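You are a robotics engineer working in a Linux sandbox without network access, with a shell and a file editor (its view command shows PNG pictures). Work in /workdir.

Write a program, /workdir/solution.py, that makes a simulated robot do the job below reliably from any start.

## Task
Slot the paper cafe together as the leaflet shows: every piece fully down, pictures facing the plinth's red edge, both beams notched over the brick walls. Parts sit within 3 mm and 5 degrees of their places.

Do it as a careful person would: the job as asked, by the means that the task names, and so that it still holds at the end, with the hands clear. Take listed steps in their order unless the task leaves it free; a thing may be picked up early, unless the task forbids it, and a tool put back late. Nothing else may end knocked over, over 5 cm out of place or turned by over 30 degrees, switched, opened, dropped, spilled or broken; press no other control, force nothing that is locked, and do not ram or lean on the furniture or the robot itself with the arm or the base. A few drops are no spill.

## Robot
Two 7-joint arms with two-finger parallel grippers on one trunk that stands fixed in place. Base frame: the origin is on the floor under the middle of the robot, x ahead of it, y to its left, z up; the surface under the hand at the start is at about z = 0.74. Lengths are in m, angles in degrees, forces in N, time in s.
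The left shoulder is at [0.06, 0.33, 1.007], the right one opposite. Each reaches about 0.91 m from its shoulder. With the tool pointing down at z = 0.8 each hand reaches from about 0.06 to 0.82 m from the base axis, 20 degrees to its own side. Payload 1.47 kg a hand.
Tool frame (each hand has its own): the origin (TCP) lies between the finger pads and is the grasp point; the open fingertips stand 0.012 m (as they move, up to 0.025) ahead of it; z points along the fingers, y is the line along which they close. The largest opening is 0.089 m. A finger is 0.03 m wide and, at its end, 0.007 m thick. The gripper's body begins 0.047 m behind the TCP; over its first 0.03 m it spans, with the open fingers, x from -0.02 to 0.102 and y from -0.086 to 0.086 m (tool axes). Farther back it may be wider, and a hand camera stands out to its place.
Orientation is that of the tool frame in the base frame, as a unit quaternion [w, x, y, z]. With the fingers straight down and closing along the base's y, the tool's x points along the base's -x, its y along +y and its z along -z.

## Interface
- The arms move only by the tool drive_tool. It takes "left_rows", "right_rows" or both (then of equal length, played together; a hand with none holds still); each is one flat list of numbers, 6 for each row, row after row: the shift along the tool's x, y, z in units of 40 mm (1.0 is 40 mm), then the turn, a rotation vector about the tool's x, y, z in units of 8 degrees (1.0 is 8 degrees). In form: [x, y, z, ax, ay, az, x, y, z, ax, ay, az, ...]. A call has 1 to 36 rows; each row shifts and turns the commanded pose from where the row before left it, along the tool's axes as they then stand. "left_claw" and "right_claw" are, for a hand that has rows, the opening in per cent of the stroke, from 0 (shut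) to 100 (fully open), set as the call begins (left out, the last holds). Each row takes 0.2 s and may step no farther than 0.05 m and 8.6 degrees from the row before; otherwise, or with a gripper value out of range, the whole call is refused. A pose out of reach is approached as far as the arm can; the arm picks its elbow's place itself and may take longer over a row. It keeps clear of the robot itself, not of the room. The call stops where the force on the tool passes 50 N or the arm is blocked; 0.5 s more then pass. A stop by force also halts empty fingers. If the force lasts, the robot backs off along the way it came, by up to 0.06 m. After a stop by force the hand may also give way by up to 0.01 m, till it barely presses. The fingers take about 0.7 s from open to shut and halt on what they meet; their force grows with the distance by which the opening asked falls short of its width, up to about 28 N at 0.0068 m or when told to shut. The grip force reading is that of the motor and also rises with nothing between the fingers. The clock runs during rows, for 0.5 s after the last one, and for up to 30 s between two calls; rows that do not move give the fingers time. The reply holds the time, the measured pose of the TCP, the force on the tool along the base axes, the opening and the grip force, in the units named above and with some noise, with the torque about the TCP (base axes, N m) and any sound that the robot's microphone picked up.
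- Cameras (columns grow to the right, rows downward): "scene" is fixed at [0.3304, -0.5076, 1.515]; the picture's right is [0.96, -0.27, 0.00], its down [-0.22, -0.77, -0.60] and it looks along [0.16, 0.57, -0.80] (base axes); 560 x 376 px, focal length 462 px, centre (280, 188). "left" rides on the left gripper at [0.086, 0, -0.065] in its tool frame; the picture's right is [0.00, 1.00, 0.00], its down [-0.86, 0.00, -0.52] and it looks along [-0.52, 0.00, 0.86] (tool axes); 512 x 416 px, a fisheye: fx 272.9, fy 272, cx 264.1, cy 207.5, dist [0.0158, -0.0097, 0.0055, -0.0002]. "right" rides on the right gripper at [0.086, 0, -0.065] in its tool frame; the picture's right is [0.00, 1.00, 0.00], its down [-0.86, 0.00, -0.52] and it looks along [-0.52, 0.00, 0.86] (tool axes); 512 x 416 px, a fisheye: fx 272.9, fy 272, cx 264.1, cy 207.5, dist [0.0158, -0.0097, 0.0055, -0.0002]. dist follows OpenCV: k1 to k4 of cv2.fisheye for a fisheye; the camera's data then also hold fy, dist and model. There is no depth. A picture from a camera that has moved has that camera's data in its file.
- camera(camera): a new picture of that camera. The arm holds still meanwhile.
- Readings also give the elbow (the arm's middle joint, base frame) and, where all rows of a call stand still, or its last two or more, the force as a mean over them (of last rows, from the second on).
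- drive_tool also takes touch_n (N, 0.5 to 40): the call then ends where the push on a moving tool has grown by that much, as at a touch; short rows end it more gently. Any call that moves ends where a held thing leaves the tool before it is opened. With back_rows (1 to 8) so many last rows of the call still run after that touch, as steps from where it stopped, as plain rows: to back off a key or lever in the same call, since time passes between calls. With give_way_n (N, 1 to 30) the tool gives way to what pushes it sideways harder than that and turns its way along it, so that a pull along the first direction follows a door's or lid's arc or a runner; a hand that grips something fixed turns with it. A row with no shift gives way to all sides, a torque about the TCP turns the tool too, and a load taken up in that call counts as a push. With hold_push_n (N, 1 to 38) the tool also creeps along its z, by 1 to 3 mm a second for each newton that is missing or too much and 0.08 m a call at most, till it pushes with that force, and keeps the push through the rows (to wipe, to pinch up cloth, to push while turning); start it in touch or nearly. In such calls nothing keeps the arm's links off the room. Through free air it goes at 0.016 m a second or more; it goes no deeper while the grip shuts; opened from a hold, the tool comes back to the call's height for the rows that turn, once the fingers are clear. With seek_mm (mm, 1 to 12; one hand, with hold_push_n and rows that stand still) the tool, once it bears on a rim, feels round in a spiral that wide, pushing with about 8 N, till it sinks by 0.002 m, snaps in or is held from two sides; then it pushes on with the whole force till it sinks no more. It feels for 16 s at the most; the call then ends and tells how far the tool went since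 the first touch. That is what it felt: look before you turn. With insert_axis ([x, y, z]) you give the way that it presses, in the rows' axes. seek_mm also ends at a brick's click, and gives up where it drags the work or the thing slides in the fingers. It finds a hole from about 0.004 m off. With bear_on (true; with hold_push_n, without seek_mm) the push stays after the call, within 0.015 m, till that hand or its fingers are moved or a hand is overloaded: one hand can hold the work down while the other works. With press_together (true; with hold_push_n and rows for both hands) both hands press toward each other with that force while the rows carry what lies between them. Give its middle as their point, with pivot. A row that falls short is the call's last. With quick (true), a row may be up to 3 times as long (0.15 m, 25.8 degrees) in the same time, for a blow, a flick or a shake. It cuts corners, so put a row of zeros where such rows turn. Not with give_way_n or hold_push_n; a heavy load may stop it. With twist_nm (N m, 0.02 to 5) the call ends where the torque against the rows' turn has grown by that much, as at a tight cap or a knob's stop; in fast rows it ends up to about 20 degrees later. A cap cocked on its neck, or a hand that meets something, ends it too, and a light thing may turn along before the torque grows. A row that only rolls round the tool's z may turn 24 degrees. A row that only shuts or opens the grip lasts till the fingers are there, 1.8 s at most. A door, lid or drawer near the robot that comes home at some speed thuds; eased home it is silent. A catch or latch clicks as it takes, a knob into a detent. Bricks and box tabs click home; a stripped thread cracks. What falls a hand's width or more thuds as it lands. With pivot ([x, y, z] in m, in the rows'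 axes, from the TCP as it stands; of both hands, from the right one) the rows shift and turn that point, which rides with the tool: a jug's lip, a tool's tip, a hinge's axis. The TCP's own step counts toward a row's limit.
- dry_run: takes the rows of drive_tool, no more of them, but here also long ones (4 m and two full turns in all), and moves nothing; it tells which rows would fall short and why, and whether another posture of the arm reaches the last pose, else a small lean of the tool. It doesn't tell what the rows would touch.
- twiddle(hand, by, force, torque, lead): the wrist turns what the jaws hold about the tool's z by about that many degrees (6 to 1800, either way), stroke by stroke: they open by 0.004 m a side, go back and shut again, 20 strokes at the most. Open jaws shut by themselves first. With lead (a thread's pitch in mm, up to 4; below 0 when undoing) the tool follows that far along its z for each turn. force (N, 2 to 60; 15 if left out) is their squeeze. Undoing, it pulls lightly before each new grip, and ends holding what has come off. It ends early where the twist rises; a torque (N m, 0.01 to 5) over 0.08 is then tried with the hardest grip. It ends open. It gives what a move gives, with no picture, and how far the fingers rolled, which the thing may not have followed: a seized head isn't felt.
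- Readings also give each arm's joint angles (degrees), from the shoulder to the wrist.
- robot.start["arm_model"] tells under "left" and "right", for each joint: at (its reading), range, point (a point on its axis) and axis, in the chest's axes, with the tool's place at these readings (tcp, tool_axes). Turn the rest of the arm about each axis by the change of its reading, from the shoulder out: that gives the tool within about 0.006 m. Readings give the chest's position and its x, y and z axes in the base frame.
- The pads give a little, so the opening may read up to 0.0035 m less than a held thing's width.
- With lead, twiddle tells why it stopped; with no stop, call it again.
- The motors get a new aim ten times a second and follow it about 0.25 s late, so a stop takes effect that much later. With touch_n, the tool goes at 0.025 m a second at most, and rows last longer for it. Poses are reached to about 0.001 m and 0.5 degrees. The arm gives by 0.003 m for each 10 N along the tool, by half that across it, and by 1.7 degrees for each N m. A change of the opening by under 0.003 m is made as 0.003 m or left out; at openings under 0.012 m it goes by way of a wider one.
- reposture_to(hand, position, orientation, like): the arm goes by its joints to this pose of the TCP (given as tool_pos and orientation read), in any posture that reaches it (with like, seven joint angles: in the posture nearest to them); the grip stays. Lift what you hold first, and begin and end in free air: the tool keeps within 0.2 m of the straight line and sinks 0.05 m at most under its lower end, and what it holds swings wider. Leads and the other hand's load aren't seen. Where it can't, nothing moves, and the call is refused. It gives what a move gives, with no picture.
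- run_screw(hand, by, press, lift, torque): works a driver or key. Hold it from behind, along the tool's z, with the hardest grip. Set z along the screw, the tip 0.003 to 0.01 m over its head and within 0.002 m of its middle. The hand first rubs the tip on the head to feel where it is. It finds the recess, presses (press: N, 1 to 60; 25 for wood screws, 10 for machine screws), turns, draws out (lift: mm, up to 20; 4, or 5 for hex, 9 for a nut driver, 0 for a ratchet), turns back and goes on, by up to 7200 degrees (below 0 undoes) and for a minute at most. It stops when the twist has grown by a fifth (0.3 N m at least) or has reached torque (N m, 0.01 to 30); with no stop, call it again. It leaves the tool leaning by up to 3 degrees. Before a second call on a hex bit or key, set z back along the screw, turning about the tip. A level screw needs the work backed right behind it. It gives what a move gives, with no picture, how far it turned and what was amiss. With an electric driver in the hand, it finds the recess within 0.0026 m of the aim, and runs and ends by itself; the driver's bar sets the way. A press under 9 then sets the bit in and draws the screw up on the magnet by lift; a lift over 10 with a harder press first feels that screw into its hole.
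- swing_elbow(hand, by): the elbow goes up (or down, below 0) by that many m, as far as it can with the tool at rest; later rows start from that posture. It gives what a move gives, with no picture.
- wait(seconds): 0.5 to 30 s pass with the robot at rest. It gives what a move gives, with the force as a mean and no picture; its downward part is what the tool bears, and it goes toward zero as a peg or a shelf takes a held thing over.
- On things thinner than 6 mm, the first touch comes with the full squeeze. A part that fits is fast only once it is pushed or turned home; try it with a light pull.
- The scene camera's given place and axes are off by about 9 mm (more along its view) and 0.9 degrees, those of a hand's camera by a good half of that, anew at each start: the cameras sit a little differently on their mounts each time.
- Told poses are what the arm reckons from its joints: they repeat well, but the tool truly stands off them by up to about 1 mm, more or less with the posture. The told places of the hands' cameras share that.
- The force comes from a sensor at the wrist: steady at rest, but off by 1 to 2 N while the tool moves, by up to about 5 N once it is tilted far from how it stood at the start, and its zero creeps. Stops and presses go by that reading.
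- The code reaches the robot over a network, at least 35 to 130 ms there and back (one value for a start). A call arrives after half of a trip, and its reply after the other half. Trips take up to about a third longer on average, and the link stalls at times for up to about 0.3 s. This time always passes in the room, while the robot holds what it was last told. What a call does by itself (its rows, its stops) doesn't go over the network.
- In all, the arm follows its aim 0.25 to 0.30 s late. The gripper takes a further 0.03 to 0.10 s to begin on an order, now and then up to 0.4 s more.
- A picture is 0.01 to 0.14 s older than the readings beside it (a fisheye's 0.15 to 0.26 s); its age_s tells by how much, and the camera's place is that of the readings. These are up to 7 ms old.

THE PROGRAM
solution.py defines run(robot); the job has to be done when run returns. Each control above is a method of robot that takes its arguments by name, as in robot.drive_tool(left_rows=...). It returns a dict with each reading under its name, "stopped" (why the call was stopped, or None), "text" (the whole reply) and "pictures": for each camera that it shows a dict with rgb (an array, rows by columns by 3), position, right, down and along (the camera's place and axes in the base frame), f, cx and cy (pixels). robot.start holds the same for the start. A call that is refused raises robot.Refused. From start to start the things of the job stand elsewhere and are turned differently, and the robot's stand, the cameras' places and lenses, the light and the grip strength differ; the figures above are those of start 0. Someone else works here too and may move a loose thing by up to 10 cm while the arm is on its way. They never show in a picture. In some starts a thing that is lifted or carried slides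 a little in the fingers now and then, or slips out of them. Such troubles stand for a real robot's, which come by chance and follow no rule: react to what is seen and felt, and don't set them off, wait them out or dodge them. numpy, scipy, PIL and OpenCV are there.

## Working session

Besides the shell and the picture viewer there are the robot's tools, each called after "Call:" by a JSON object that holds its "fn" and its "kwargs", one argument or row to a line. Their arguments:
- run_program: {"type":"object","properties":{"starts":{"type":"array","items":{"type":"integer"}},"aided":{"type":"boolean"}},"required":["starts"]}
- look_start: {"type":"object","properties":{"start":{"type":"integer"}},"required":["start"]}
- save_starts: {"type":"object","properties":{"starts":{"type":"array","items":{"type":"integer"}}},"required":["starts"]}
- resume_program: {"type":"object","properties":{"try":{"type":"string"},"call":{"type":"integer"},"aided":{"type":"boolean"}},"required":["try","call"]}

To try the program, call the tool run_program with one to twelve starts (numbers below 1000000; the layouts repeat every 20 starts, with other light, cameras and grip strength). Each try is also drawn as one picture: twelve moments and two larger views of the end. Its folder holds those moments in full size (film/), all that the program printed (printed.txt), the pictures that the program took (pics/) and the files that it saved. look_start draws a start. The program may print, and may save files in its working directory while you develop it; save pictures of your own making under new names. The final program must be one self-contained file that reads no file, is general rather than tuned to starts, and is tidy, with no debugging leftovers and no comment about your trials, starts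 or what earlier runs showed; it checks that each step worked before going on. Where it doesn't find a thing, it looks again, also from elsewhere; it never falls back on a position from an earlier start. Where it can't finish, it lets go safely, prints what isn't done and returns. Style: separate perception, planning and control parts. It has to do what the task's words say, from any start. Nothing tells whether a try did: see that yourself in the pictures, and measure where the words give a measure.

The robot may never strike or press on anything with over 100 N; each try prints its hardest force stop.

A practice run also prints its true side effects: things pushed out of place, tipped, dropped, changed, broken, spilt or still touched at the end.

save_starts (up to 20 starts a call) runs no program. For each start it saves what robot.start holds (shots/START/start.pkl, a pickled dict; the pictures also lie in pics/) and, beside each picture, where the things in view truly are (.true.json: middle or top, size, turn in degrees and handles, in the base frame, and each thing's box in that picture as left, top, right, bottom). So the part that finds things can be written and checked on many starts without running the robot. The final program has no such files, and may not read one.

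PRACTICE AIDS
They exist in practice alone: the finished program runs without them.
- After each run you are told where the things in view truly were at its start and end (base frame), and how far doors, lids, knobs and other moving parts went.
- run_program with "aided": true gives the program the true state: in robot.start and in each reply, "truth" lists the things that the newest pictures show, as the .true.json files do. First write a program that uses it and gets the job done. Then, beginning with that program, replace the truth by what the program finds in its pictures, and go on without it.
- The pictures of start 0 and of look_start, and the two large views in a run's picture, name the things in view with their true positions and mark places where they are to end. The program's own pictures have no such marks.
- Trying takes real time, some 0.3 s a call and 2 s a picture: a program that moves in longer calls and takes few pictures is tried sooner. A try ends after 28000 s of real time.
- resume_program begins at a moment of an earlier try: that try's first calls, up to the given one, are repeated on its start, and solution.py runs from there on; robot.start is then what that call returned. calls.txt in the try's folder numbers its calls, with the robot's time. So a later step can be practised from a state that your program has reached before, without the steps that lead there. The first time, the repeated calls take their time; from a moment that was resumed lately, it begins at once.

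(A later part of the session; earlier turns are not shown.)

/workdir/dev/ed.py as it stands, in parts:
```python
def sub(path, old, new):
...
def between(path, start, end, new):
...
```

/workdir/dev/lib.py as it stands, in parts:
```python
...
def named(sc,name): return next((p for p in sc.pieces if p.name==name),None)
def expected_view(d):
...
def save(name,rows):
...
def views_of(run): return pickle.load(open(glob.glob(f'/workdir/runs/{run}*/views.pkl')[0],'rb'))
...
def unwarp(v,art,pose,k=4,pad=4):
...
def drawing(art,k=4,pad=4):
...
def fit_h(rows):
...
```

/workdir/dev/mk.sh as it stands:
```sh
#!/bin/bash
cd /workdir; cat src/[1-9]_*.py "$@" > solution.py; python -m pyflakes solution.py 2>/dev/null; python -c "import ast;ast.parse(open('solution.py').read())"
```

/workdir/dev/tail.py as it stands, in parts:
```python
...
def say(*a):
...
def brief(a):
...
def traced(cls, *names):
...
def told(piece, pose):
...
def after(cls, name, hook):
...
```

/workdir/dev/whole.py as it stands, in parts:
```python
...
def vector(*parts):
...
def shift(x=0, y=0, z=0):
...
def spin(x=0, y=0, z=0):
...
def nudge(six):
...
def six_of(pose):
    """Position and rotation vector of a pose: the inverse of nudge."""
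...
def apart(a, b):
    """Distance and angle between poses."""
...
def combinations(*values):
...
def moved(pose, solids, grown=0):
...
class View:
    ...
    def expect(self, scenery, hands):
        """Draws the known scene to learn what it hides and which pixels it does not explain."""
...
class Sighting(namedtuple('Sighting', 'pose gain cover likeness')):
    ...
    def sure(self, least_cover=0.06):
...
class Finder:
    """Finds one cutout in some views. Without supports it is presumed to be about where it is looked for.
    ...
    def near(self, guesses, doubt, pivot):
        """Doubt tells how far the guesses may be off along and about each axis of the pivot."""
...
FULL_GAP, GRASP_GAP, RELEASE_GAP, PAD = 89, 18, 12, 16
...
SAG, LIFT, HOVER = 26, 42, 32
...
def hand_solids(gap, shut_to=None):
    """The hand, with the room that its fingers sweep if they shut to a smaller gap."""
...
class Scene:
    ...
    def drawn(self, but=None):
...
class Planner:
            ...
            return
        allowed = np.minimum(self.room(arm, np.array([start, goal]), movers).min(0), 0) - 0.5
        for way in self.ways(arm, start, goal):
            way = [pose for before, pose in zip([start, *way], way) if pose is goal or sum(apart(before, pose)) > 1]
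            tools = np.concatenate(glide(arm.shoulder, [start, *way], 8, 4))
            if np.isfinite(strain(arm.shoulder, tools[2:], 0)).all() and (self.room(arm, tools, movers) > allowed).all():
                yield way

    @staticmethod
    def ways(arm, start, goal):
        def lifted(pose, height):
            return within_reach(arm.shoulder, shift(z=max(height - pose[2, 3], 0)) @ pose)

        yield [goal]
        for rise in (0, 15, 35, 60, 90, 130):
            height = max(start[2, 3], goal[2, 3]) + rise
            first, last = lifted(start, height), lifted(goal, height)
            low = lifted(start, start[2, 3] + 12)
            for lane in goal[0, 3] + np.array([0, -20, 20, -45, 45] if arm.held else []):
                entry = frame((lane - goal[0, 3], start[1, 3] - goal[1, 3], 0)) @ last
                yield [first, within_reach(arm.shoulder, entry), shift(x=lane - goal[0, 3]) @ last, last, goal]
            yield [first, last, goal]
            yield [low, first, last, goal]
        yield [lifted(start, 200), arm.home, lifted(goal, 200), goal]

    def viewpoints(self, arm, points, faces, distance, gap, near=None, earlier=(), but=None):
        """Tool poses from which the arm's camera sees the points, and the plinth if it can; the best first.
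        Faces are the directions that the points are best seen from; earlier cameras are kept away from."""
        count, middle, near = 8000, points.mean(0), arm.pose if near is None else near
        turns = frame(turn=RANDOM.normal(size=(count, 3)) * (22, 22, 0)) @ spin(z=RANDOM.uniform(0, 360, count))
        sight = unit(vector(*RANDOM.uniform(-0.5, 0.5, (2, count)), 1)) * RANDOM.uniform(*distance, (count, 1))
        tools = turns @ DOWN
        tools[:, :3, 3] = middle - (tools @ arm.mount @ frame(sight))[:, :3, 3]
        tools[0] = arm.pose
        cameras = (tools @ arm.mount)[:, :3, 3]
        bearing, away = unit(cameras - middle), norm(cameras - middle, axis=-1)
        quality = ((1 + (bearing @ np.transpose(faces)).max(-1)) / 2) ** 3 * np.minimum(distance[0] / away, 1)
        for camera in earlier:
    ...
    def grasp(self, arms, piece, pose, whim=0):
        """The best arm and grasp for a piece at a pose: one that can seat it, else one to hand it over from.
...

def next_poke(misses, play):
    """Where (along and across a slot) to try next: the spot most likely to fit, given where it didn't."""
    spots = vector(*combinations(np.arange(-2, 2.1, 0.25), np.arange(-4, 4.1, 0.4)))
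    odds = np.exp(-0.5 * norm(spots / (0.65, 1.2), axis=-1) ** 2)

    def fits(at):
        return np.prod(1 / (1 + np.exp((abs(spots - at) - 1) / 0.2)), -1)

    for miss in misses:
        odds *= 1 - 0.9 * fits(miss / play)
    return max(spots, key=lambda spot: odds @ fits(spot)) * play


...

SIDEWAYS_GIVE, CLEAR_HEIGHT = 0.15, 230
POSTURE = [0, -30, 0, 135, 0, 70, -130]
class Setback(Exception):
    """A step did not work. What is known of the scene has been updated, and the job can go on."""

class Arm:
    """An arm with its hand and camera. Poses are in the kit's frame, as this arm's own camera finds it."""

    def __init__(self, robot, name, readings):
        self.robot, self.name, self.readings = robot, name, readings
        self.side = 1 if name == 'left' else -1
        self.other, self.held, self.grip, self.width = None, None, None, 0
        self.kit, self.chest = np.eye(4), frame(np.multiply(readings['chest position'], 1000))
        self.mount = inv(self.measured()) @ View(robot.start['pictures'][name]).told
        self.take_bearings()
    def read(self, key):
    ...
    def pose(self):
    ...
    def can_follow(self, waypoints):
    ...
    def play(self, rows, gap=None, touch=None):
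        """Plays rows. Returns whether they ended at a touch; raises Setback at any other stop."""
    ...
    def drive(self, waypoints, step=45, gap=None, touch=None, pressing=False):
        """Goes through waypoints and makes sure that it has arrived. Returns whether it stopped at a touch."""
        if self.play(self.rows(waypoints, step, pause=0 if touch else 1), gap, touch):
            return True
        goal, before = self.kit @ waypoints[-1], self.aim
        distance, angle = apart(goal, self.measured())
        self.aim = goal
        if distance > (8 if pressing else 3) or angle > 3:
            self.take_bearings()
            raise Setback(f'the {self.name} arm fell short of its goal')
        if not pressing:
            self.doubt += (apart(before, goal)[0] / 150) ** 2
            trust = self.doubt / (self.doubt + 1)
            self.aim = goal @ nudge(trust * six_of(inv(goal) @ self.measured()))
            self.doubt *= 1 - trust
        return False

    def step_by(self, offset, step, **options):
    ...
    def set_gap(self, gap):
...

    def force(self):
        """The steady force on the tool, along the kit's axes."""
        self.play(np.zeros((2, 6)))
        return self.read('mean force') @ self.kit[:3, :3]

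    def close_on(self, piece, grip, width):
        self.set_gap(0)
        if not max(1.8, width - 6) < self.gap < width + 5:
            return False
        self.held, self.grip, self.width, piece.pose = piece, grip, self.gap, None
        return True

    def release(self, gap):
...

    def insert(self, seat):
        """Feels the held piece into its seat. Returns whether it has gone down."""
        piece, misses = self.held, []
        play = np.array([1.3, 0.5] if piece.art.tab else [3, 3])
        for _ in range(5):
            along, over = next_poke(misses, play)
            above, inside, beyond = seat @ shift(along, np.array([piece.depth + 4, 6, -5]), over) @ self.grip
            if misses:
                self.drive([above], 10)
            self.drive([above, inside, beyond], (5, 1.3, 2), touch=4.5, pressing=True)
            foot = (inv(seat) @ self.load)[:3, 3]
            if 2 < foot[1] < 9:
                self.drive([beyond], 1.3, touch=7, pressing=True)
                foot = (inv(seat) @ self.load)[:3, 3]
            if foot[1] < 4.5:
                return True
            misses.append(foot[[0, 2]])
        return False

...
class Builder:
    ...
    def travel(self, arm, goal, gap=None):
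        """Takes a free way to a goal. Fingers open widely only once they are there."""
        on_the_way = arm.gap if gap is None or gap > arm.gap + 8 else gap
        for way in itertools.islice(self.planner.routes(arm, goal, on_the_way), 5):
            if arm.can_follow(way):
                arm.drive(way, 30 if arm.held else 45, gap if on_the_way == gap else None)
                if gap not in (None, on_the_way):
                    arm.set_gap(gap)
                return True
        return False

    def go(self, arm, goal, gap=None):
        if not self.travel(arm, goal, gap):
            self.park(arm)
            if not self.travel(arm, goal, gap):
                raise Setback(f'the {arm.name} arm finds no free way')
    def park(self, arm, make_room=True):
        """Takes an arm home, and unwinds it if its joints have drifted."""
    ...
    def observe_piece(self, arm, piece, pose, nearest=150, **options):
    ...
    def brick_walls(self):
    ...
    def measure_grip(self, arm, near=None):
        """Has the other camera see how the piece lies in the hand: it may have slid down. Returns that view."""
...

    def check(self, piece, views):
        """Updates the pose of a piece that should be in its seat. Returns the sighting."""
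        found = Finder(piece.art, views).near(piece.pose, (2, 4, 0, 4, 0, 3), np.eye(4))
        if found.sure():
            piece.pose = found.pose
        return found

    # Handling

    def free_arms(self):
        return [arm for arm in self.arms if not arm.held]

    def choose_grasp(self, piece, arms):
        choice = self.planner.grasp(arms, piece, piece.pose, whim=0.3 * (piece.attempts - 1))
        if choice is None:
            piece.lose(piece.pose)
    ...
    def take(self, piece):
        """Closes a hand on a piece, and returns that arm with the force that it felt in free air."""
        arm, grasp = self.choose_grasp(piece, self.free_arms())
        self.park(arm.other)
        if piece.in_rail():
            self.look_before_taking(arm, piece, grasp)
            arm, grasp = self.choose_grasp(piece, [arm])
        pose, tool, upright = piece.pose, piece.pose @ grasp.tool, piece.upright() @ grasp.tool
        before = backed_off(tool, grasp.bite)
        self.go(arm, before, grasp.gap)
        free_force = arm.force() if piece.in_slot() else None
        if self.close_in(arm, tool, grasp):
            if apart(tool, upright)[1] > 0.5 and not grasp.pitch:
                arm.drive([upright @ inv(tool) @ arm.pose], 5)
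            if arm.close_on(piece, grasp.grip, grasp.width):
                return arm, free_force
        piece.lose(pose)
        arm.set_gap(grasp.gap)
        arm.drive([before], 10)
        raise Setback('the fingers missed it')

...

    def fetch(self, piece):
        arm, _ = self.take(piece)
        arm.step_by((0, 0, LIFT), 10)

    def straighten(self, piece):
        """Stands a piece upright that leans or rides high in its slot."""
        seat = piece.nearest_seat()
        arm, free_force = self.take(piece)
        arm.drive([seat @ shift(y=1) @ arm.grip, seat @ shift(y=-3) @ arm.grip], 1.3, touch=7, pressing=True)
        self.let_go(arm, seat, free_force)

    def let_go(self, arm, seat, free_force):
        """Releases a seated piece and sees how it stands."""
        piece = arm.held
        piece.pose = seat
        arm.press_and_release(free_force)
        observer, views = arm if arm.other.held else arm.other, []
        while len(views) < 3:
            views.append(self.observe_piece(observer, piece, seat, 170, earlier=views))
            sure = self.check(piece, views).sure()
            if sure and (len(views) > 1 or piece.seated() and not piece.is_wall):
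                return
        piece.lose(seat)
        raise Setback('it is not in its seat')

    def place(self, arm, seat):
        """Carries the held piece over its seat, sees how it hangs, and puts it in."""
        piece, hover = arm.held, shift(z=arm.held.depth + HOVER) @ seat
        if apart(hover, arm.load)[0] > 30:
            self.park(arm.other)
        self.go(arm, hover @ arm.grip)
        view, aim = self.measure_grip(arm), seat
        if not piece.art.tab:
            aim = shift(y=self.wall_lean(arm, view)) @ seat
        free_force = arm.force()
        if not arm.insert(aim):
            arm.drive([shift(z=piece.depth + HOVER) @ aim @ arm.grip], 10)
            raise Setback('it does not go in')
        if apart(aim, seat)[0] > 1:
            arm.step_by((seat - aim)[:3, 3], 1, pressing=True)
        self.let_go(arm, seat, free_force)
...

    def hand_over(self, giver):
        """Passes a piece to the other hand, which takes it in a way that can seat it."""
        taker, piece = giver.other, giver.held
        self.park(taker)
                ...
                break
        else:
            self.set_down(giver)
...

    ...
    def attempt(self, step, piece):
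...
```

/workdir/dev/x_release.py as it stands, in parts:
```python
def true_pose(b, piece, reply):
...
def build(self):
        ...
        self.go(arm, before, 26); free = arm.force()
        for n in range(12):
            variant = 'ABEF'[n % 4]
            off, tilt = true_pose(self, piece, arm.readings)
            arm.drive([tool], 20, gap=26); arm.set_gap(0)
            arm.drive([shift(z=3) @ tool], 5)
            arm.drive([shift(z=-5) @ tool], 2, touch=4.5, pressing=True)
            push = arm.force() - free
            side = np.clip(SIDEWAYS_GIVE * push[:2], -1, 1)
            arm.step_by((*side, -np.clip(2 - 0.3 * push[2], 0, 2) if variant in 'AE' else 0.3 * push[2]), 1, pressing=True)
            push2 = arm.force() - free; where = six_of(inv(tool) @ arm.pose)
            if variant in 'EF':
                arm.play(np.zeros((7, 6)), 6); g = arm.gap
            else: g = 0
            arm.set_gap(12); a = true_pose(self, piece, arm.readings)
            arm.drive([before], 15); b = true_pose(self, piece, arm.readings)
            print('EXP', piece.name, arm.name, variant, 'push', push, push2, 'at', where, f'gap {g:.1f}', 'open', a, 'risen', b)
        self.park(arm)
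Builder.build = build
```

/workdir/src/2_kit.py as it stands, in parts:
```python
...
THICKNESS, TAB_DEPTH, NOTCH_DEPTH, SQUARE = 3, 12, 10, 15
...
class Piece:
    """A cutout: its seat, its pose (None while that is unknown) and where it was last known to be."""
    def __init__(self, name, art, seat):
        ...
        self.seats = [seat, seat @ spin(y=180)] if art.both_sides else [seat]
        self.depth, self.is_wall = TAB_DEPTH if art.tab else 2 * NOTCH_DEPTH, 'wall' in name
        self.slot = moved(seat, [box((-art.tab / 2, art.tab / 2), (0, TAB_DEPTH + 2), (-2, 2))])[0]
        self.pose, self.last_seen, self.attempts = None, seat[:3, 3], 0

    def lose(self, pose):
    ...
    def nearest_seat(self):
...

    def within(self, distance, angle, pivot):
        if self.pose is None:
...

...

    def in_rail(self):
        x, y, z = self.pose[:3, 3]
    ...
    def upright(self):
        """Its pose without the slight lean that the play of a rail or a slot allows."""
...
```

Call:
{"fn": "run_program", "kwargs": {
  "starts": [2],
  "aided": true
}}

```text
start 2: the program ran to its end; ended at 788 s after 518 calls; force stops 0; side effects: none; picture: runs/016_start2/film.png
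truly, at the start (base frame, m): espresso machine cutout middle [0.45, -0.165, 0.787], turned -90.0 degrees; dresser cutout middle [0.45, -0.255, 0.79], turned -90.0 degrees; counter cutout middle [0.45, 0.265, 0.781], turned -90.0 degrees; pot plant cutout middle [0.45, 0.17, 0.783], turned -90.0 degrees; red chair cutout middle [0.375, -0.155, 0.778], turned -90.0 degrees; round table cutout middle [0.375, 0.3, 0.776], turned -90.0 degrees; blue chair cutout middle [0.375, 0.17, 0.778], turned -90.0 degrees; flower box cutout middle [0.375, -0.26, 0.771], turned -90.0 degrees; chalkboard cutout middle [0.375, 0.232, 0.775], turned -90.0 degrees; striped wall cutout middle [0.547, 0.01, 0.807], turned -90.0 degrees; brick wall cutout middle [0.54, 0.232, 0.807], turned -90.0 degrees; brick wall cutout middle [0.54, -0.212, 0.807], turned -90.0 degrees; bunting beam cutout middle [0.31, 0.232, 0.764], turned -90.0 degrees; awning beam cutout middle [0.31, -0.212, 0.77], turned -90.0 degrees; chequered plinth middle [0.42, 0.01, 0.759], turned -90.0 degrees; blue project board middle [0.425, 0.01, 0.751], turned -90.0 degrees
truly, at the end (base frame, m): espresso machine cutout middle [0.45, -0.165, 0.787], turned -90.0 degrees; dresser cutout middle [0.45, -0.255, 0.79], turned -90.0 degrees; counter cutout middle [0.45, 0.265, 0.781], turned -90.0 degrees; pot plant cutout middle [0.45, 0.17, 0.783], turned -90.0 degrees; red chair cutout middle [0.375, -0.155, 0.778], turned -90.0 degrees; blue chair cutout middle [0.375, 0.17, 0.778], turned -90.0 degrees; flower box cutout middle [0.375, -0.26, 0.771], turned -90.0 degrees; chalkboard cutout middle [0.375, 0.232, 0.775], turned -90.0 degrees; striped wall cutout middle [0.482, 0.01, 0.811], turned -90.0 degrees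; brick wall cutout middle [0.421, 0.09, 0.811], turned 180.0 degrees; brick wall cutout middle [0.421, -0.07, 0.811], turned 180.0 degrees; bunting beam cutout middle [0.31, 0.232, 0.764], turned -90.0 degrees; awning beam cutout middle [0.31, -0.212, 0.77], turned -90.0 degrees
 force on the tool changed by as muc F [-0.2  0.1  0.2] gap 3.1  
EXP right brick wall right E push [-0.3  0.1  0.3] [-2.3 -0.7  4.6] at [ 0.2 -0.1  0.5 -0.  -0.  -0.1] gap 5.3 open (array([-0.,  0.,  0.]), 0) risen (array([-0.,  0.,  0.]), 0)
 715.9 #470  . right stop: - F [ 0.1 -0.2  0. ] gap 2.8  
 718.4 #472  . right stop: stopped in row 4 (right hand): the force on the tool changed by as muc F [0.  0.1 0.4] gap 2.8  
EXP right brick wall right F push [-0.1  0.4  0.4] [-0.1  0.4  0.3] at [ 0.3 -0.1 -0.  -0.1  0.  -0.1] gap 5.9 open (array([-0., -2.,  0.]), 2) risen (array([-0.,  0.,  0.]), 0)
 730.7 #480  . right stop: - F [ 0.2 -1.1  0. ] gap 3.1  
 733.3 #482  . right stop: stopped in row 4 (right hand): the force on the tool changed by as muc F [0.  0.  0.9] gap 2.8  
EXP right brick wall right A push [-0.2  0.2  0.9] [-1.8 -0.5  5.4] at [ 0.  -0.1  1.  -0.  -0.1  0. ] gap 0.0 open (array([-0.,  0.,  0.]), 0) risen (array([-0.,  0.,  0.]), 0)
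 744.0 #489  . right stop: - F [-0.2  0.9  0. ] gap 2.8  
 746.5 #491  . right stop: stopped in row 4 (right hand): the force on the tool changed by as muc F [-0.2 -0.1  0.5] gap 2.8  
EXP right brick wall right B push [-0.4  0.1  0.7] [-0.4  0.   0.6] at [-0.1 -0.2 -0.4 -0.1  0.2 -0.1] gap 0.0 open (array([-0.,  0.,  0.]), 0) risen (array([-0.,  0.,  0.]), 0)
 756.5 #498  . right stop: - F [0.  0.2 0.2] gap 3.1  
 759.1 #500  . right stop: stopped in row 4 (right hand): the force on the tool changed by as muc F [-0.5 -0.3  0.2] gap 3.1  
EXP right brick wall right E push [-1.9 -0.2  0.7] [-4.4 -1.   5.4] at [-0.5 -0.1  0.6 -0.  -0.1 -0.2] gap 5.3 open (array([-0.,  0.,  0.]), 0) risen (array([-0.,  0.,  0.]), 0)
 772.0 #508  . right stop: - F [ 0.2 -0.9  0.1] gap 2.8  
 774.5 #510  . right stop: stopped in row 4 (right hand): the force on the tool changed by as muc F [ 0.2 -0.2  0.4] gap 3.1  
EXP right brick wall right F push [0.1 0.  0.6] [0.  0.  0.6] at [0.1 0.  0.5 0.1 0.3 0. ] gap 5.9 open (array([-0.,  0.,  0.]), 0) risen (array([-0.,  0.,  0.]), 0)
 788.1 #518  parked right [  11.  -47.  -14.  142.  -10.   84. -148.]
 788.1 #518  > finish 
 788.1 #518    parked left [  43.  -58.  -32.  141.  -26.   92. -127.]
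 788.1 #518    parked right [  11.  -47.  -14.  142.  -10.   84. -148.]
Not in place: espresso machine, dresser, pot plant, counter, blue chair, round table, red chair, flower box, chalkboard, bunting beam, awning beam
cpu 42.299867088 calls 518 attempts [0, 0, 0, 0, 0, 0, 0, 0, 0, 2, 2, 2, 0, 0]
```

```bash
cd /workdir; grep EXP runs/016*/printed.txt | sed 's/array//g; s/  */ /g; s/EXP //; s/ wall//; s/-0\.\([], ]\)/0\1/g; s/\.\([], ]\)/\1/g' | cut -c1-170
```

```text
striped left A push [0 0.2 0.4] [-0.9 0.9 3.9] at [ 0.1 -0.4 -0.2 -0.1 -0.1 0 ] gap 0.0 open (([-2, 0, 0]), 2) risen (([-1, 0, 0]), 1)
striped left B push [-0.2 0.4 0.5] [-0.2 0.3 0.3] at [0 0.2 0.7 0.1 0.1 -0.2] gap 0.0 open (([ 2, 0, 0]), 3) risen (([0, 0, 0]), 0)
striped left E push [0.2 0 0.3] [-0.5 1.5 3.3] at [-0.1 -0.4 -0.1 0 0 0 ] gap 5.3 open (([-1, 0, 0]), 1) risen (([-1, 0, 0]), 1)
striped left F push [0 -0.1 0.5] [-0.1 0 0.4] at [ 0.1 -0.1 0.3 -0.1 0.1 0.1] gap 5.9 open (([ 1, 0, 0]), 1) risen (([ 1, 0, 0]), 1)
striped left A push [-0.2 0 0.3] [-1 0.7 3.8] at [ 0.2 -0.4 0.3 -0.1 0.1 0.1] gap 0.0 open (([ 2, 0, 0]), 3) risen (([ 2, 0, 0]), 3)
striped left B push [-0.4 0.4 0.8] [-0.2 0.5 0 ] at [-0.1 0.1 -0.5 0.2 0 0.1] gap 0.0 open (([-2, 0, 0]), 3) risen (([-2, 0, 0]), 3)
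striped left E push [-0.3 0.1 0.6] [-0.9 0.7 4.2] at [ 0.2 -0.5 0.5 -0.2 0.2 -0.2] gap 5.9 open (([-2, 0, 0]), 3) risen (([-2, 0, 0]), 3)
striped left F push [-0.4 0.3 0.5] [-0.4 0.1 0.4] at [-0.2 -0.4 0.3 0 0.2 -0.2] gap 5.9 open (([0, -1, 0]), 0) risen (([0, -1, 0]), 0)
striped left A push [0 -0.2 0.4] [-0.8 -1.2 3.7] at [ 0.3 -0.3 0.6 -0.2 0 -0.2] gap 0.0 open (([ 1, 0, 0]), 1) risen (([ 1, 0, 0]), 1)
striped left B push [-0.5 0 0.3] [-0.5 0 0.2] at [0 -0.1 0.1 0 0.2 0 ] gap 0.0 open (([-2, -1, 0]), 2) risen (([-2, -1, 0]), 2)
striped left E push [-0.1 0 0.2] [-0.9 0.8 3.8] at [ 0.4 -0.4 0 -0.1 0.2 0 ] gap 5.9 open (([ 1, -1, 0]), 1) risen (([ 1, -1, 0]), 1)
striped left F push [-0.2 -0.2 0.3] [-0.2 -0.2 0.2] at [-0.2 -0.7 0.2 -0.1 0.1 0.1] gap 5.9 open (([-2, -1, 0]), 2) risen (([-2, -1, 0]), 3)
left brick left A push [-0.2 0.1 0.1] [-1.7 0.8 4.3] at [0 0.1 -0.2 0 -0.3 0.1] gap 0.0 open (([ 1, 0, 0]), 0) risen (([ 1, 0, 0]), 0)
left brick left B push [-0.1 0.3 0.4] [0.1 0.4 0.3] at [0 -0.1 0.1 -0.1 0.2 -0.3] gap 0.0 open (([ 1, 0, 0]), 0) risen (([ 1, 0, 0]), 0)
left brick left E push [-0.2 0.2 0.3] [-1.6 1 4.4] at [0 -0.2 -0.1 0.2 -0.1 0.1] gap 5.3 open (([ 0, -2, 0]), 3) risen (([ 0, -2, 0]), 3)
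left brick left F push [-0.1 0.2 0.2] [-0.1 0.3 0.2] at [0 0 0.7 -0.2 0.1 0.1] gap 5.9 open (([0, 2, 0]), 3) risen (([ 0, 0, 0]), 0)
left brick left A push [-0.4 0.4 0.3] [-1.9 1.1 4.7] at [ 0.4 0.5 0.3 -0.1 -0.2 0.1] gap 0.0 open (([ 0, -3, 0]), 3) risen (([ 0, -3, 0]), 3)
left brick left B push [-0.1 -0.1 0.4] [-0.1 0 0.3] at [ 0.2 0.4 -0.3 0 0.1 -0.1] gap 0.0 open (([ 0, -3, 0]), 3) risen (([ 0, -1, 0]), 1)
left brick left E push [-0.1 0.2 0.2] [-1.7 0.8 4.7] at [0 0.5 0.6 0.2 0.2 -0.1] gap 5.9 open (([ 0, 0, 0]), 0) risen (([ 0, 0, 0]), 0)
left brick left F push [-0.2 0 0.1] [-0.2 0 0.1] at [ 0.2 0.1 0 0.2 -0.2 -0.1] gap 5.9 open (([0, 2, 0]), 3) risen (([0, 2, 0]), 3)
left brick left A push [-0.1 0.2 0.4] [-1.8 0.7 4.9] at [0 0.4 0.5 0.2 0.2 -0.1] gap 0.0 open (([ 0, 0, 0]), 0) risen (([ 0, 0, 0]), 0)
left brick left B push [-0.4 0.6 0.5] [-0.4 0.7 0.5] at [ 0.3 0 0 -0.1 0 -0.1] gap 0.0 open (([ 0, 0, 0]), 0) risen (([ 0, 0, 0]), 0)
left brick left E push [-0.4 0.4 0.4] [-1.9 1 4.8] at [-0.2 0.2 0 0 0 -0.1] gap 5.9 open (([ 0, -1, 0]), 0) risen (([ 0, 0, 0]), 0)
left brick left F push [-0.6 0.1 0.3] [-0.5 0.1 0.2] at [-0.3 -0.1 -0.3 0.1 -0.1 0.4] gap 5.9 open (([ 1, 0, 0]), 0) risen (([ 1, 0, 0]), 0)
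right brick right A push [ 0.2 -0.1 0.2] [-1.5 -1 4.8] at [ 0.3 -0.6 -0.3 -0.3 0.1 -0.1] gap 0.0 open (([0, 2, 0]), 2) risen (([0, 2, 0]), 2)
right brick right B push [0 0.1 0.7] [0 0.1 0.6] at [-0.1 0 -0.2 -0.1 -0.2 -0.1] gap 0.0 open (([0, 2, 0]), 2) risen (([0, 0, 0]), 0)
right brick right E push [0.1 0.1 0.4] [-1.7 -0.8 4.7] at [-0.5 -0.1 0.3 -0.1 0.1 0 ] gap 5.3 open (([0, 0, 0]), 0) risen (([0, 0, 0]), 0)
right brick right F push [0.1 0.4 0.6] [-0.1 0.3 0.5] at [ 0 -0.2 0.4 -0.2 0.1 0 ] gap 5.3 open (([0, 0, 0]), 0) risen (([0, 0, 0]), 0)
right brick right A push [-0.1 0.4 0.2] [-1.8 -0.5 5.1] at [ 0.1 0.3 -0.2 0 -0.2 -0.1] gap 0.0 open (([0, 0, 0]), 0) risen (([0, 0, 0]), 0)
right brick right B push [-0.2 0.4 0.5] [0 0.4 0.4] at [-0.2 -0.2 -0.3 -0.3 -0.2 -0.1] gap 0.0 open (([0, 2, 0]), 2) risen (([0, 2, 0]), 2)
right brick right E push [-0.3 0.1 0.3] [-2.3 -0.7 4.6] at [ 0.2 -0.1 0.5 0 0 -0.1] gap 5.3 open (([0, 0, 0]), 0) risen (([0, 0, 0]), 0)
right brick right F push [-0.1 0.4 0.4] [-0.1 0.4 0.3] at [ 0.3 -0.1 0 -0.1 0 -0.1] gap 5.9 open (([0, -2, 0]), 2) risen (([0, 0, 0]), 0)
right brick right A push [-0.2 0.2 0.9] [-1.8 -0.5 5.4] at [ 0 -0.1 1 0 -0.1 0 ] gap 0.0 open (([0, 0, 0]), 0) risen (([0, 0, 0]), 0)
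right brick right B push [-0.4 0.1 0.7] [-0.4 0 0.6] at [-0.1 -0.2 -0.4 -0.1 0.2 -0.1] gap 0.0 open (([0, 0, 0]), 0) risen (([0, 0, 0]), 0)
right brick right E push [-1.9 -0.2 0.7] [-4.4 -1 5.4] at [-0.5 -0.1 0.6 0 -0.1 -0.2] gap 5.3 open (([0, 0, 0]), 0) risen (([0, 0, 0]), 0)
right brick right F push [0.1 0 0.6] [0 0 0.6] at [0.1 0 0.5 0.1 0.3 0 ] gap 5.9 open (([0, 0, 0]), 0) risen (([0, 0, 0]), 0)
```

```bash
cd /workdir; python - <<'E'
s=open('dev/x_release.py').read()
a=s.index("        for n in range(12):"); b=s.index("        self.park(arm)\nBuilder")
s=s[:a]+'''        for n in range(12):
            variant = 'GHKL'[n % 4]
            arm.drive([tool], 20, gap=26); arm.set_gap(0)
            S = seat @ shift(z=1.2) @ spin(x=1.0) if variant in 'KL' else seat
            arm.drive([shift(z=3) @ S @ grasp.tool], 5, pressing=True)
            arm.drive([shift(z=-5) @ S @ grasp.tool], 2, touch=4.5, pressing=True)
            push = arm.force() - free
            side = np.clip(SIDEWAYS_GIVE * push[:2], -1, 1)
            arm.step_by((*side, -1.2), 1, pressing=True)
            push2 = arm.force() - free; where = six_of(inv(seat) @ arm.pose @ inv(grasp.tool))[[2, 3]]
            log = []
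            def note():
                o, t = true_pose(self, piece, arm.readings); log.append(f'g{arm.gap:.1f} {o @ seat[:3, 2]:.0f}/{t}')
            if variant != 'L':
                arm.play(np.zeros((4, 6)), 4.2); note(); arm.play(np.zeros((4, 6))); note()
            if variant != 'H':
                arm.play(np.zeros((1, 6)), 20); note(); arm.play(np.zeros((4, 6))); note()
            arm.step_by((0, 0, 49), 5); note(); arm.play(np.zeros((8, 6)), 26); note()
            print('EXP', piece.name[:7], variant, (push @ seat[:3, 2]).round(1), where, *log, sep=' | ')
'''+s[b:]
open('dev/x_release.py','w').write(s)
E
dev/mk.sh dev/tail.py dev/x_release.py
```

```text
(no output)
```

Call:
{"fn": "run_program", "kwargs": {
  "starts": [2],
  "aided": true
}}

```text
start 2: the program ran to its end; ended at 776 s after 484 calls; force stops 0; side effects: cs side1 is still touched; picture: runs/017_start2/film.png
truly, at the start (base frame, m): espresso machine cutout middle [0.45, -0.165, 0.787], turned -90.0 degrees; dresser cutout middle [0.45, -0.255, 0.79], turned -90.0 degrees; counter cutout middle [0.45, 0.265, 0.781], turned -90.0 degrees; pot plant cutout middle [0.45, 0.17, 0.783], turned -90.0 degrees; red chair cutout middle [0.375, -0.155, 0.778], turned -90.0 degrees; round table cutout middle [0.375, 0.3, 0.776], turned -90.0 degrees; blue chair cutout middle [0.375, 0.17, 0.778], turned -90.0 degrees; flower box cutout middle [0.375, -0.26, 0.771], turned -90.0 degrees; chalkboard cutout middle [0.375, 0.232, 0.775], turned -90.0 degrees; striped wall cutout middle [0.547, 0.01, 0.807], turned -90.0 degrees; brick wall cutout middle [0.54, 0.232, 0.807], turned -90.0 degrees; brick wall cutout middle [0.54, -0.212, 0.807], turned -90.0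 degrees; bunting beam cutout middle [0.31, 0.232, 0.764], turned -90.0 degrees; awning beam cutout middle [0.31, -0.212, 0.77], turned -90.0 degrees; chequered plinth middle [0.42, 0.01, 0.759], turned -90.0 degrees; blue project board middle [0.425, 0.01, 0.751], turned -90.0 degrees
truly, at the end (base frame, m): espresso machine cutout middle [0.45, -0.165, 0.787], turned -90.0 degrees; dresser cutout middle [0.45, -0.255, 0.79], turned -90.0 degrees; counter cutout middle [0.45, 0.265, 0.781], turned -90.0 degrees; pot plant cutout middle [0.45, 0.17, 0.783], turned -90.0 degrees; red chair cutout middle [0.375, -0.155, 0.778], turned -90.0 degrees; blue chair cutout middle [0.375, 0.17, 0.778], turned -90.0 degrees; flower box cutout middle [0.375, -0.26, 0.771], turned -90.0 degrees; chalkboard cutout middle [0.375, 0.232, 0.775], turned -90.0 degrees; striped wall cutout middle [0.482, 0.01, 0.811], turned -90.0 degrees; brick wall cutout middle [0.421, 0.091, 0.811], turned 180.0 degrees; brick wall cutout middle [0.31, -0.37, 0.98], turned -30.0 degrees; bunting beam cutout middle [0.31, 0.232, 0.764], turned -90.0 degrees; awning beam cutout middle [0.31, -0.212, 0.77], turned -90.0 degrees
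 gap 2.8 [-0.   8.9 -0.2  0.  -0.4 -0. ] 
 703.1 #442      . right stop: stopped in row 11 (right hand): the force on the tool changed by as mu F [-0.4  0.   0.5] gap 2.8 [-0.1  0.2 -0.4  0.1  0.2 -0.3] 
 703.1 #442    < insert True cpu 0.0
 703.1 #442    > let_go  right
 712.6 #449      view left plinth [0.18, 0.03, 0.68, -0.04, -0.03, 0.08]
 712.6 #449      near S([  0.6 -80.  -13.9  -0.1 123.9 130.5] gain 0.12 like 0.61 cover 0.47)
 712.6 #449      check S([  0.6 -80.  -13.9  -0.1 123.9 130.5] gain 0.12 like 0.61 cover 0.47)
 712.6 #449      = right brick wall centre [  0.5 -82.9  42. ] yaw -180.0 tilt 3.0  TRUE [ 0. 80. 44.] yaw -180.0 tilt 0 | [  0. -80.  44.] yaw -180.0 tilt 0
 727.1 #453      view left plinth [-0.39, -0.35, -0.39, -0.03, 0.05, -0.01]
 727.1 #453      near S([  0.1 -80.1 -11.8  -0.2 127.2 127.1] gain 0.25 like 0.66 cover 0.78)
 727.1 #453      check S([  0.1 -80.1 -11.8  -0.2 127.2 127.1] gain 0.25 like 0.66 cover 0.78)
 727.1 #453      = right brick wall centre [ -0.1 -80.   44.2] yaw 180.0 tilt 0.2  TRUE [ 0. 80. 44.] yaw -180.0 tilt 0 | [  0. -80.  44.] yaw -180.0 tilt 0
 727.1 #453  > choose_grasp  right brick wall (left, right)
 727.1 #453  < choose_grasp (right, G([  -0.    98.6    0.    -0.  -127.3  127.3] gap 18 w 3 bite 37 pitch 0)) cpu 0.3
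 731.6 #455  parked left [  41.  -57.  -31.  141.  -26.   91. -128.]
 739.0 #461  . right stop: - F [ 0.2 -0.3 -0.2] gap 2.8  
 741.6 #463  . right stop: stopped in row 4 (right hand): the force on the tool changed by as muc F [-0.6  0.2  0.5] gap 2.8  
EXP | right b | G | 0.1 | [0. 0.] | g2.8 1/0 | g2.8 1/0 | g20.1 1/0 | g20.1 0/0 | g20.1 0/0 | g26.0 0/0
 759.3 #474  . right stop: - F [-0.2  0.3  0.1] gap 2.8  
 762.0 #476  . right stop: stopped in row 5 (right hand): the force on the tool changed by as muc F [-0.1  0.2  0.4] gap 2.8  
 769.9 #482  . right stop: stopped in row 5 (right hand): the held thing left the tool; the comma F [-0.1  0.1 -0.1] gap 2.8  
Cannot go on: the right arm was stopped: stopped in row 5 (right hand): the held thing left the tool; the commanded pose is now the measured one
 769.9 #482  > finish 
 769.9 #482    parked left [  41.  -57.  -31.  141.  -26.   91. -128.]
 776.3 #484    parked right [  27.  -51.  -24.  142.  -19.   87. -137.]
Not in place: espresso machine, dresser, pot plant, counter, blue chair, round table, red chair, flower box, chalkboard, bunting beam, awning beam
cpu 37.548315146 calls 484 attempts [0, 0, 0, 0, 0, 0, 0, 0, 0, 2, 2, 2, 0, 0]
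```

```bash
cd /workdir; grep EXP runs/017*/printed.txt | sed 's/EXP | //; s/  */ /g' | sort -s -t'|' -k2,2 | cut -c1-170
```

```text
striped | G | -0.0 | [ 0.1 -0. ] | g2.8 0/0 | g2.8 0/0 | g20.1 0/0 | g20.1 0/0 | g20.1 0/0 | g26.0 0/0
striped | G | 0.4 | [ 0.2 -0. ] | g2.8 0/0 | g2.8 0/0 | g20.1 0/0 | g20.1 0/0 | g20.1 0/0 | g26.0 0/0
striped | G | 0.2 | [-0.1 -0.1] | g2.8 0/0 | g2.8 0/0 | g20.1 -2/3 | g20.1 -2/3 | g20.1 -2/3 | g26.0 -2/3
left br | G | 0.1 | [ 0. -0.1] | g2.8 -0/0 | g2.8 -0/0 | g20.1 -0/0 | g20.1 -0/0 | g20.1 -0/0 | g26.0 -0/0
left br | G | 0.6 | [ 0.6 -0.2] | g2.8 -1/0 | g2.8 -1/0 | g20.1 -3/3 | g20.1 -3/3 | g20.1 -3/3 | g26.0 -3/3
left br | G | 0.2 | [ 0.7 -0.2] | g2.8 -0/0 | g2.8 -0/0 | g20.1 -2/3 | g20.1 -2/3 | g20.1 -2/3 | g26.0 -2/3
right b | G | 0.1 | [0. 0.] | g2.8 1/0 | g2.8 1/0 | g20.1 1/0 | g20.1 0/0 | g20.1 0/0 | g26.0 0/0
striped | H | 0.1 | [-0.1 0.2] | g2.8 0/0 | g2.8 0/0 | g2.8 0/0 | g26.0 3/3
striped | H | 0.1 | [ 0.1 -0.1] | g2.8 0/0 | g2.8 0/0 | g2.8 -1/0 | g26.0 -3/3
striped | H | 0.6 | [-0.1 0.2] | g2.8 0/0 | g2.8 0/0 | g2.8 0/0 | g26.0 -2/3
left br | H | 0.2 | [-0.3 -0.1] | g2.8 -1/0 | g2.8 -1/0 | g2.8 -0/0 | g26.0 -2/3
left br | H | 0.4 | [-0.1 -0.1] | g2.8 -0/0 | g2.8 -0/0 | g2.8 -0/0 | g26.0 -0/0
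left br | H | 0.2 | [ 0.3 -0.1] | g2.8 -0/0 | g2.8 -0/0 | g2.8 -0/0 | g26.0 2/3
striped | K | -1.4 | [0.6 1.1] | g2.8 1/1 | g2.8 1/1 | g20.1 2/3 | g20.1 2/3 | g20.1 2/3 | g26.0 2/3
striped | K | -1.1 | [0.7 1.2] | g2.8 1/1 | g2.8 1/1 | g20.1 2/3 | g20.1 2/3 | g20.1 2/3 | g26.0 2/3
striped | K | -0.2 | [0.8 1.1] | g2.8 1/1 | g2.8 1/1 | g20.1 2/3 | g20.1 2/3 | g20.1 2/3 | g26.0 2/3
left br | K | -0.6 | [0.3 1.3] | g2.8 1/1 | g2.8 1/1 | g20.1 2/3 | g20.1 2/3 | g20.1 2/3 | g26.0 2/3
left br | K | -0.4 | [0.4 1.3] | g2.8 1/1 | g2.8 1/1 | g20.1 3/3 | g20.1 3/3 | g20.1 3/3 | g26.0 3/3
left br | K | -0.2 | [0.1 1.1] | g2.8 1/1 | g2.8 1/1 | g20.1 -0/1 | g20.1 -0/0 | g20.1 -0/0 | g26.0 -0/0
striped | L | -0.1 | [0.3 1.2] | g20.1 2/3 | g20.1 2/3 | g20.1 2/3 | g26.0 2/3
striped | L | -1.2 | [0.7 1.1] | g20.1 2/3 | g20.1 2/3 | g20.1 2/3 | g26.0 2/3
striped | L | 0.1 | [0.6 1.1] | g20.1 2/3 | g20.1 2/3 | g20.1 2/3 | g26.0 2/3
left br | L | -0.5 | [1.3 1. ] | g20.1 -0/0 | g20.1 -0/0 | g20.1 -0/0 | g26.0 -0/0
left br | L | -0.9 | [1.1 0.8] | g20.1 -0/1 | g20.1 -0/0 | g20.1 -0/0 | g26.0 -0/0
left br | L | -0.5 | [0.6 1. ] | g20.1 1/0 | g20.1 -0/0 | g20.1 -0/0 | g26.0 -0/0
```

```bash
cd /workdir/dev; grep -n "flower box: it cannot" -B9 /workdir/runs/015*/printed.txt | grep near | cut -c1-150; cat > /tmp/edit2.py <<'E'
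from ed import *
sub(2,'''        self.depth, self.is_wall = TAB_DEPTH if art.tab else 2 * NOTCH_DEPTH, 'wall' in name
''','''        self.depth = TAB_DEPTH if art.tab else 2 * NOTCH_DEPTH
''')
between(2,"    def within(self","    def in_rail",'''    def within(self, distance, angle):
        """Whether both ends of its foot are so near their places, and it is turned by less than the angle."""
        if self.pose is None:
            return False
        ends = shift(np.array([-0.5, 0.5]) * self.art.width)
        off, turned = apart(self.nearest_seat() @ ends, self.pose @ ends)
        return off.max() < distance and turned.max() < angle

    def in_slot(self):
        return self.within(7, 9)

    def seated(self):
        """Fully down in its place. The lean that a slot then allows is within the job's limits."""
        return self.within(2.2, 4.5)

''')
sub(5,"SIDEWAYS_GIVE, CLEAR_HEIGHT = 0.15, 230","CLEAR_HEIGHT = 230")
sub(5,'''class Arm:
''','''class Shortfall(Setback):
    """An arm met nothing, but did not get where it was sent."""


class Arm:
''')
sub(5,"raise Setback(f'the {self.name} arm fell short of its goal')","raise Shortfall(f'the {self.name} arm fell short of its goal')")
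between(5,"    def force(self):","    def close_on","")
between(5,"    def insert(self, seat):",None,'''    def lower(self, seat, path, step, touch):
        """Takes the held piece through poses relative to its seat, until it touches. Returns where its foot is."""
        self.drive(list(seat @ np.array(path) @ self.grip), step, touch=touch, pressing=True)
        return (inv(seat) @ self.load)[:3, 3]

    def insert(self, seat):
        """Feels the held piece's tab into its slot. Returns whether it has gone down."""
        misses = []
        for _ in range(5):
            along, over = next_poke(misses)
            above, inside, beyond = shift(along, np.array([TAB_DEPTH + 4, 6, -5]), over)
            if misses:
                self.drive([seat @ above @ self.grip], 10)
            foot = self.lower(seat, [above, inside, beyond], (5, 1.3, 2), 4.5)
            if 2 < foot[1] < TAB_DEPTH - 3:
                foot = self.lower(seat, [beyond], 1.3, 7)
            if foot[1] < 4.5:
                return True
            misses.append(foot[[0, 2]])
        return False

    def straddle(self, seat, tops):
        """Notches the held beam over two walls whose tops stand off along it. The first wall is caught with the
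        beam tilted and drawn into line with the second; then both are stood upright. Returns whether it is down."""
        (first, second), tilt = tops, spin(z=-3)
        path = [shift(first, 2 * NOTCH_DEPTH + 7) @ tilt, shift(first, 8.5) @ tilt, shift(second, 8.5) @ tilt,
                shift(second, 4), shift(0, 3), shift(0, -5)]
        foot = self.lower(seat, path, (5, 2, 2, 1.3, 1.5, 1.5), 3.5)
        if 2 < foot[1] < 4.5 or abs(foot[0]) > 1 and foot[1] < 4.5:
            foot = self.lower(seat, [shift(0, foot[1]), path[-1]], 1.3, 6)
        return foot[1] < 4.5
''')
sub(4,"def next_poke(misses, play):","def next_poke(misses):")
sub(4,"    spots = vector(*combinations(np.arange(-2, 2.1, 0.25), np.arange(-4, 4.1, 0.4)))\n","    play, spots = np.array([1.3, 0.4]), vector(*combinations(np.arange(-2, 2.1, 0.25), np.arange(-4, 4.1, 0.4)))\n")
sub(4,"norm(spots / (0.65, 1.2), axis=-1)","norm(spots / (0.65, 1.5), axis=-1)")
between(6,"            if arm.can_follow(way):","    def go(",'''            if arm.can_follow(way):
                try:
                    arm.drive(way, 30 if arm.held else 45, gap if on_the_way == gap else None)
                except Shortfall:
                    return False
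                if gap not in (None, on_the_way):
                    arm.set_gap(gap)
                return True
        return False

''')
between(6,"    def check(self, piece, views):","    # Handling",'''    @staticmethod
    def check(piece, views):
        """Sights a piece at its seat: fully down, unless the pictures fit clearly better otherwise."""
        finder, seat = Finder(piece.art, views), piece.nearest_seat()
        down = finder.near(seat, (1 if piece.art.tab else 6, 0, 0, 3, 0, 0), np.eye(4))
        free = finder.near([down.pose, seat @ shift(y=4)], (2, 3, 0, 3, 0, 4), np.eye(4))
        return down if down.gain > free.gain - 0.04 * free.cover else free

    def examine(self, piece):
        """Sees how a piece stands in its seat. Anything amiss is seen from two sides before it is believed."""
        observer, seat, views = min(self.free_arms(), key=lambda arm: arm.pose[2, 3] < 130), piece.nearest_seat(), []
        while len(views) < 3:
            views.append(self.observe_piece(observer, piece, seat, 170, earlier=views))
            found = self.check(piece, views)
            if found.sure():
                piece.pose = found.pose
                if len(views) > 1 or piece.seated():
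                    return
        piece.lose(seat)
        raise Setback('it is not in its seat')

''')
sub(6,'''"""Closes a hand on a piece, and returns that arm with the force that it felt in free air."""''','''"""Closes a hand on a piece, and returns that arm."""''')
sub(6,"        free_force = arm.force() if piece.in_slot() else None\n","")
sub(6,"return arm, free_force","return arm")
between(6,"    def fetch(self, piece):","    def hand_over",'''    def fetch(self, piece):
        self.take(piece).step_by((0, 0, LIFT), 10)

    def reseat(self, piece):
        """Brings a piece home that rides high or askew in its seat."""
        seat, arm = piece.nearest_seat(), self.take(piece)
        arm.lower(seat, [shift(y=max((inv(seat) @ arm.load)[1, 3], 1)), shift(y=-4)], 1.3, 7)
        self.let_go(arm, seat)

    def let_go(self, arm, seat):
        """Releases a seated piece, and has the other camera see how it stands."""
        piece = arm.held
        piece.pose = seat
        arm.release(RELEASE_GAP)
        arm.step_by((0, 0, TAB_DEPTH + HOVER), 15)
        self.examine(piece, arm if arm.other.held else arm.other)

    def place(self, arm, seat):
        """Carries the held piece over its seat, sees how it hangs, and puts it in."""
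        piece, hover = arm.held, shift(z=arm.held.depth + HOVER) @ seat
        if apart(hover, arm.load)[0] > 30:
            self.park(arm.other)
        self.go(arm, hover @ arm.grip)
        self.measure_grip(arm)
        if not (arm.insert(seat) if piece.art.tab else arm.straddle(seat, self.wall_tops(arm.other, seat))):
            arm.step_by((0, 0, (hover - arm.load)[2, 3]), 10)
            raise Setback('it does not go in')
        self.let_go(arm, seat)

    def wall_tops(self, observer, seat):
        """How far the brick walls' tops stand off along a beam's seat, beginning at the beam's right end."""
        tops = []
        for wall in sorted(self.brick_walls(), key=lambda wall: -(inv(seat) @ wall.seat)[0, 3]):
            if wall.attempts and self.reseats_due(wall):
                self.examine(wall, observer)
            top = shift(y=wall.art.height - NOTCH_DEPTH)
            tops.append((wall.pose @ top - wall.nearest_seat() @ top)[:3, 3] @ seat[:3, 0])
        return tops

''')
E
echo
```

```text
268- 455.2 #279      near S([-52.8  50.5  32.2  68.9 -69.5 -68.5] gain 0.03 like 0.55 cover 0.13)
270- 458.8 #282      near S([-52.8  50.6  32.2  68.7 -69.6 -68.3] gain 0.06 like 0.57 cover 0.24)
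272- 458.8 #283      near S([-52.9  50.9  32.1  69.4 -69.2 -68.9] gain 0.08 like 0.55 cover 0.35)
```

```bash
cd /workdir/dev; python - <<'E'
s=open('/tmp/edit2.py').read()
s=s.replace('''def examine(self, piece):''','''def examine(self, piece, observer):''').replace('''        observer, seat, views = min(self.free_arms(), key=lambda arm: arm.pose[2, 3] < 130), piece.nearest_seat(), []''','''        seat, views = piece.nearest_seat(), []''')
a=s.index("        piece, hover = arm.held, shift(z=arm.held.depth + HOVER) @ seat"); b=s.index("''')",a)
s=s[:a]+'''        piece, hover = arm.held, shift(z=arm.held.depth + HOVER) @ seat
        tops = None if piece.art.tab else self.wall_tops(arm.other, seat)
        if apart(hover, arm.load)[0] > 30:
            self.park(arm.other)
        self.go(arm, hover @ arm.grip)
        self.measure_grip(arm)
        if not (arm.insert(seat) if piece.art.tab else arm.straddle(seat, tops)):
            arm.step_by((0, 0, (hover - arm.load)[2, 3]), 10)
            raise Setback('it does not go in')
        self.let_go(arm, seat)

    def wall_tops(self, observer, seat):
        """Sees how far the brick walls' tops stand off along a beam's seat, beginning at the beam's right end."""
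        tops = []
        for wall in sorted(self.brick_walls(), key=lambda wall: -(inv(seat) @ wall.seat)[0, 3]):
            self.examine(wall, observer)
            top = shift(y=wall.art.height - NOTCH_DEPTH)
            tops.append((wall.pose @ top - wall.nearest_seat() @ top)[:3, 3] @ seat[:3, 0])
        return tops

'''+s[b:]
s+='''
sub(6,"self.straighten(piece)","self.reseat(piece)")
sub(6,"borne = piece.art.tab or all(wall.in_slot() for wall in self.brick_walls())","borne = piece.art.tab or all(wall.seated() for wall in self.brick_walls())")
between(6,"        for piece in filter(Piece.seated","    def build",\'\'\'        for piece in list(filter(Piece.seated, self.scene.pieces)):
            for view in views:
                view.expect(self.scene.drawn(piece), moved(view.pose @ inv(arm.mount), hand_solids(FULL_GAP), 6))
            found = self.check(piece, views)
            if found.cover > 0.15 and not (found.sure() and piece.near_seat(found.pose, 2.2, 4.5)):
                self.attempt(lambda piece: self.examine(piece, arm), piece)

\'\'\')
sub(6,"if not piece.within(3, 5, piece.art.centre)]","if not piece.near_seat(piece.pose, 3, 5)]")
between(2,"    def within(self","    def in_rail",\'\'\'    def near_seat(self, pose, distance, angle):
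        """Whether, at a pose, both ends of its foot are so near their places and it is turned by less than the angle."""
        if pose is None:
            return False
        ends = shift(np.array([-0.5, 0.5]) * self.art.width)
        off, turned = apart(np.array(self.seats)[:, None] @ ends, pose @ ends)
        return ((off < distance) & (turned < angle)).all(-1).any()

    def in_slot(self):
        return self.near_seat(self.pose, 7, 9)

    def seated(self):
        """Fully down in its place. The lean that a slot then allows is within the job's limits."""
        return self.near_seat(self.pose, 2.2, 4.5)

\'\'\')
T='/workdir/dev/tail.py'
sub(T,"after(Builder, 'check', lambda s, r, p, v: (say('check', brief(r)), told(p, r.pose)))","_check = Builder.check\\ndef _c(p, v):\\n    r = _check(p, v); say('check', brief(r)); told(p, r.pose); return r\\nBuilder.check = staticmethod(_c)")
sub(T,"'straighten', 'let_go', 'place', 'wall_lean',","'reseat', 'let_go', 'place', 'wall_tops',")
sub(T,"traced(Arm, 'insert',","after(Builder, 'wall_tops', lambda s, r, *a: say('tops', np.array(r)))\\n_drive = Arm.drive\\ndef _d(self, waypoints, *a, **k):\\n    try: return _drive(self, waypoints, *a, **k)\\n    except Shortfall:\\n        say('SHORT', self.name, six_of(inv(waypoints[-1]) @ self.pose), 'goal', six_of(waypoints[-1]), self.read('joint angles').round(), self.readings['text'][:300].replace(chr(10), ' ')); raise\\nArm.drive = _d\\ntraced(Arm, 'straddle', 'insert',")
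'''
open('/tmp/edit2.py','w').write(s)
E
PYTHONPATH=. python /tmp/edit2.py; cat > v5.py <<'E'
from lib import *
V={d['call']:d for d in views_of('015')}
rows=[[]]
for c,six in ((279,[-52.8,50.5,32.2,68.9,-69.5,-68.5]),(282,[-52.8,50.5,32.2,68.9,-69.5,-68.5]),(268,[-45.5,-269.2,-16,69.3,-69.3,-69.3]),(299,[-52.2,50,-11.6,69.3,-69.3,-69.3])):
    d=V[c]; v,sc=expected_view(d); art=named(sc,d['sought']).art; pose=nudge(np.array(six,float))
    a=unwarp(v,art,pose,6,5); b=drawing(art,6,5)
    rows[0]+= [np.uint8(np.clip(a*1.6,0,255))]
rows[0].append(b)
save('a',fit_h(rows))
E
python v5.py
```

```text
(no output)
```

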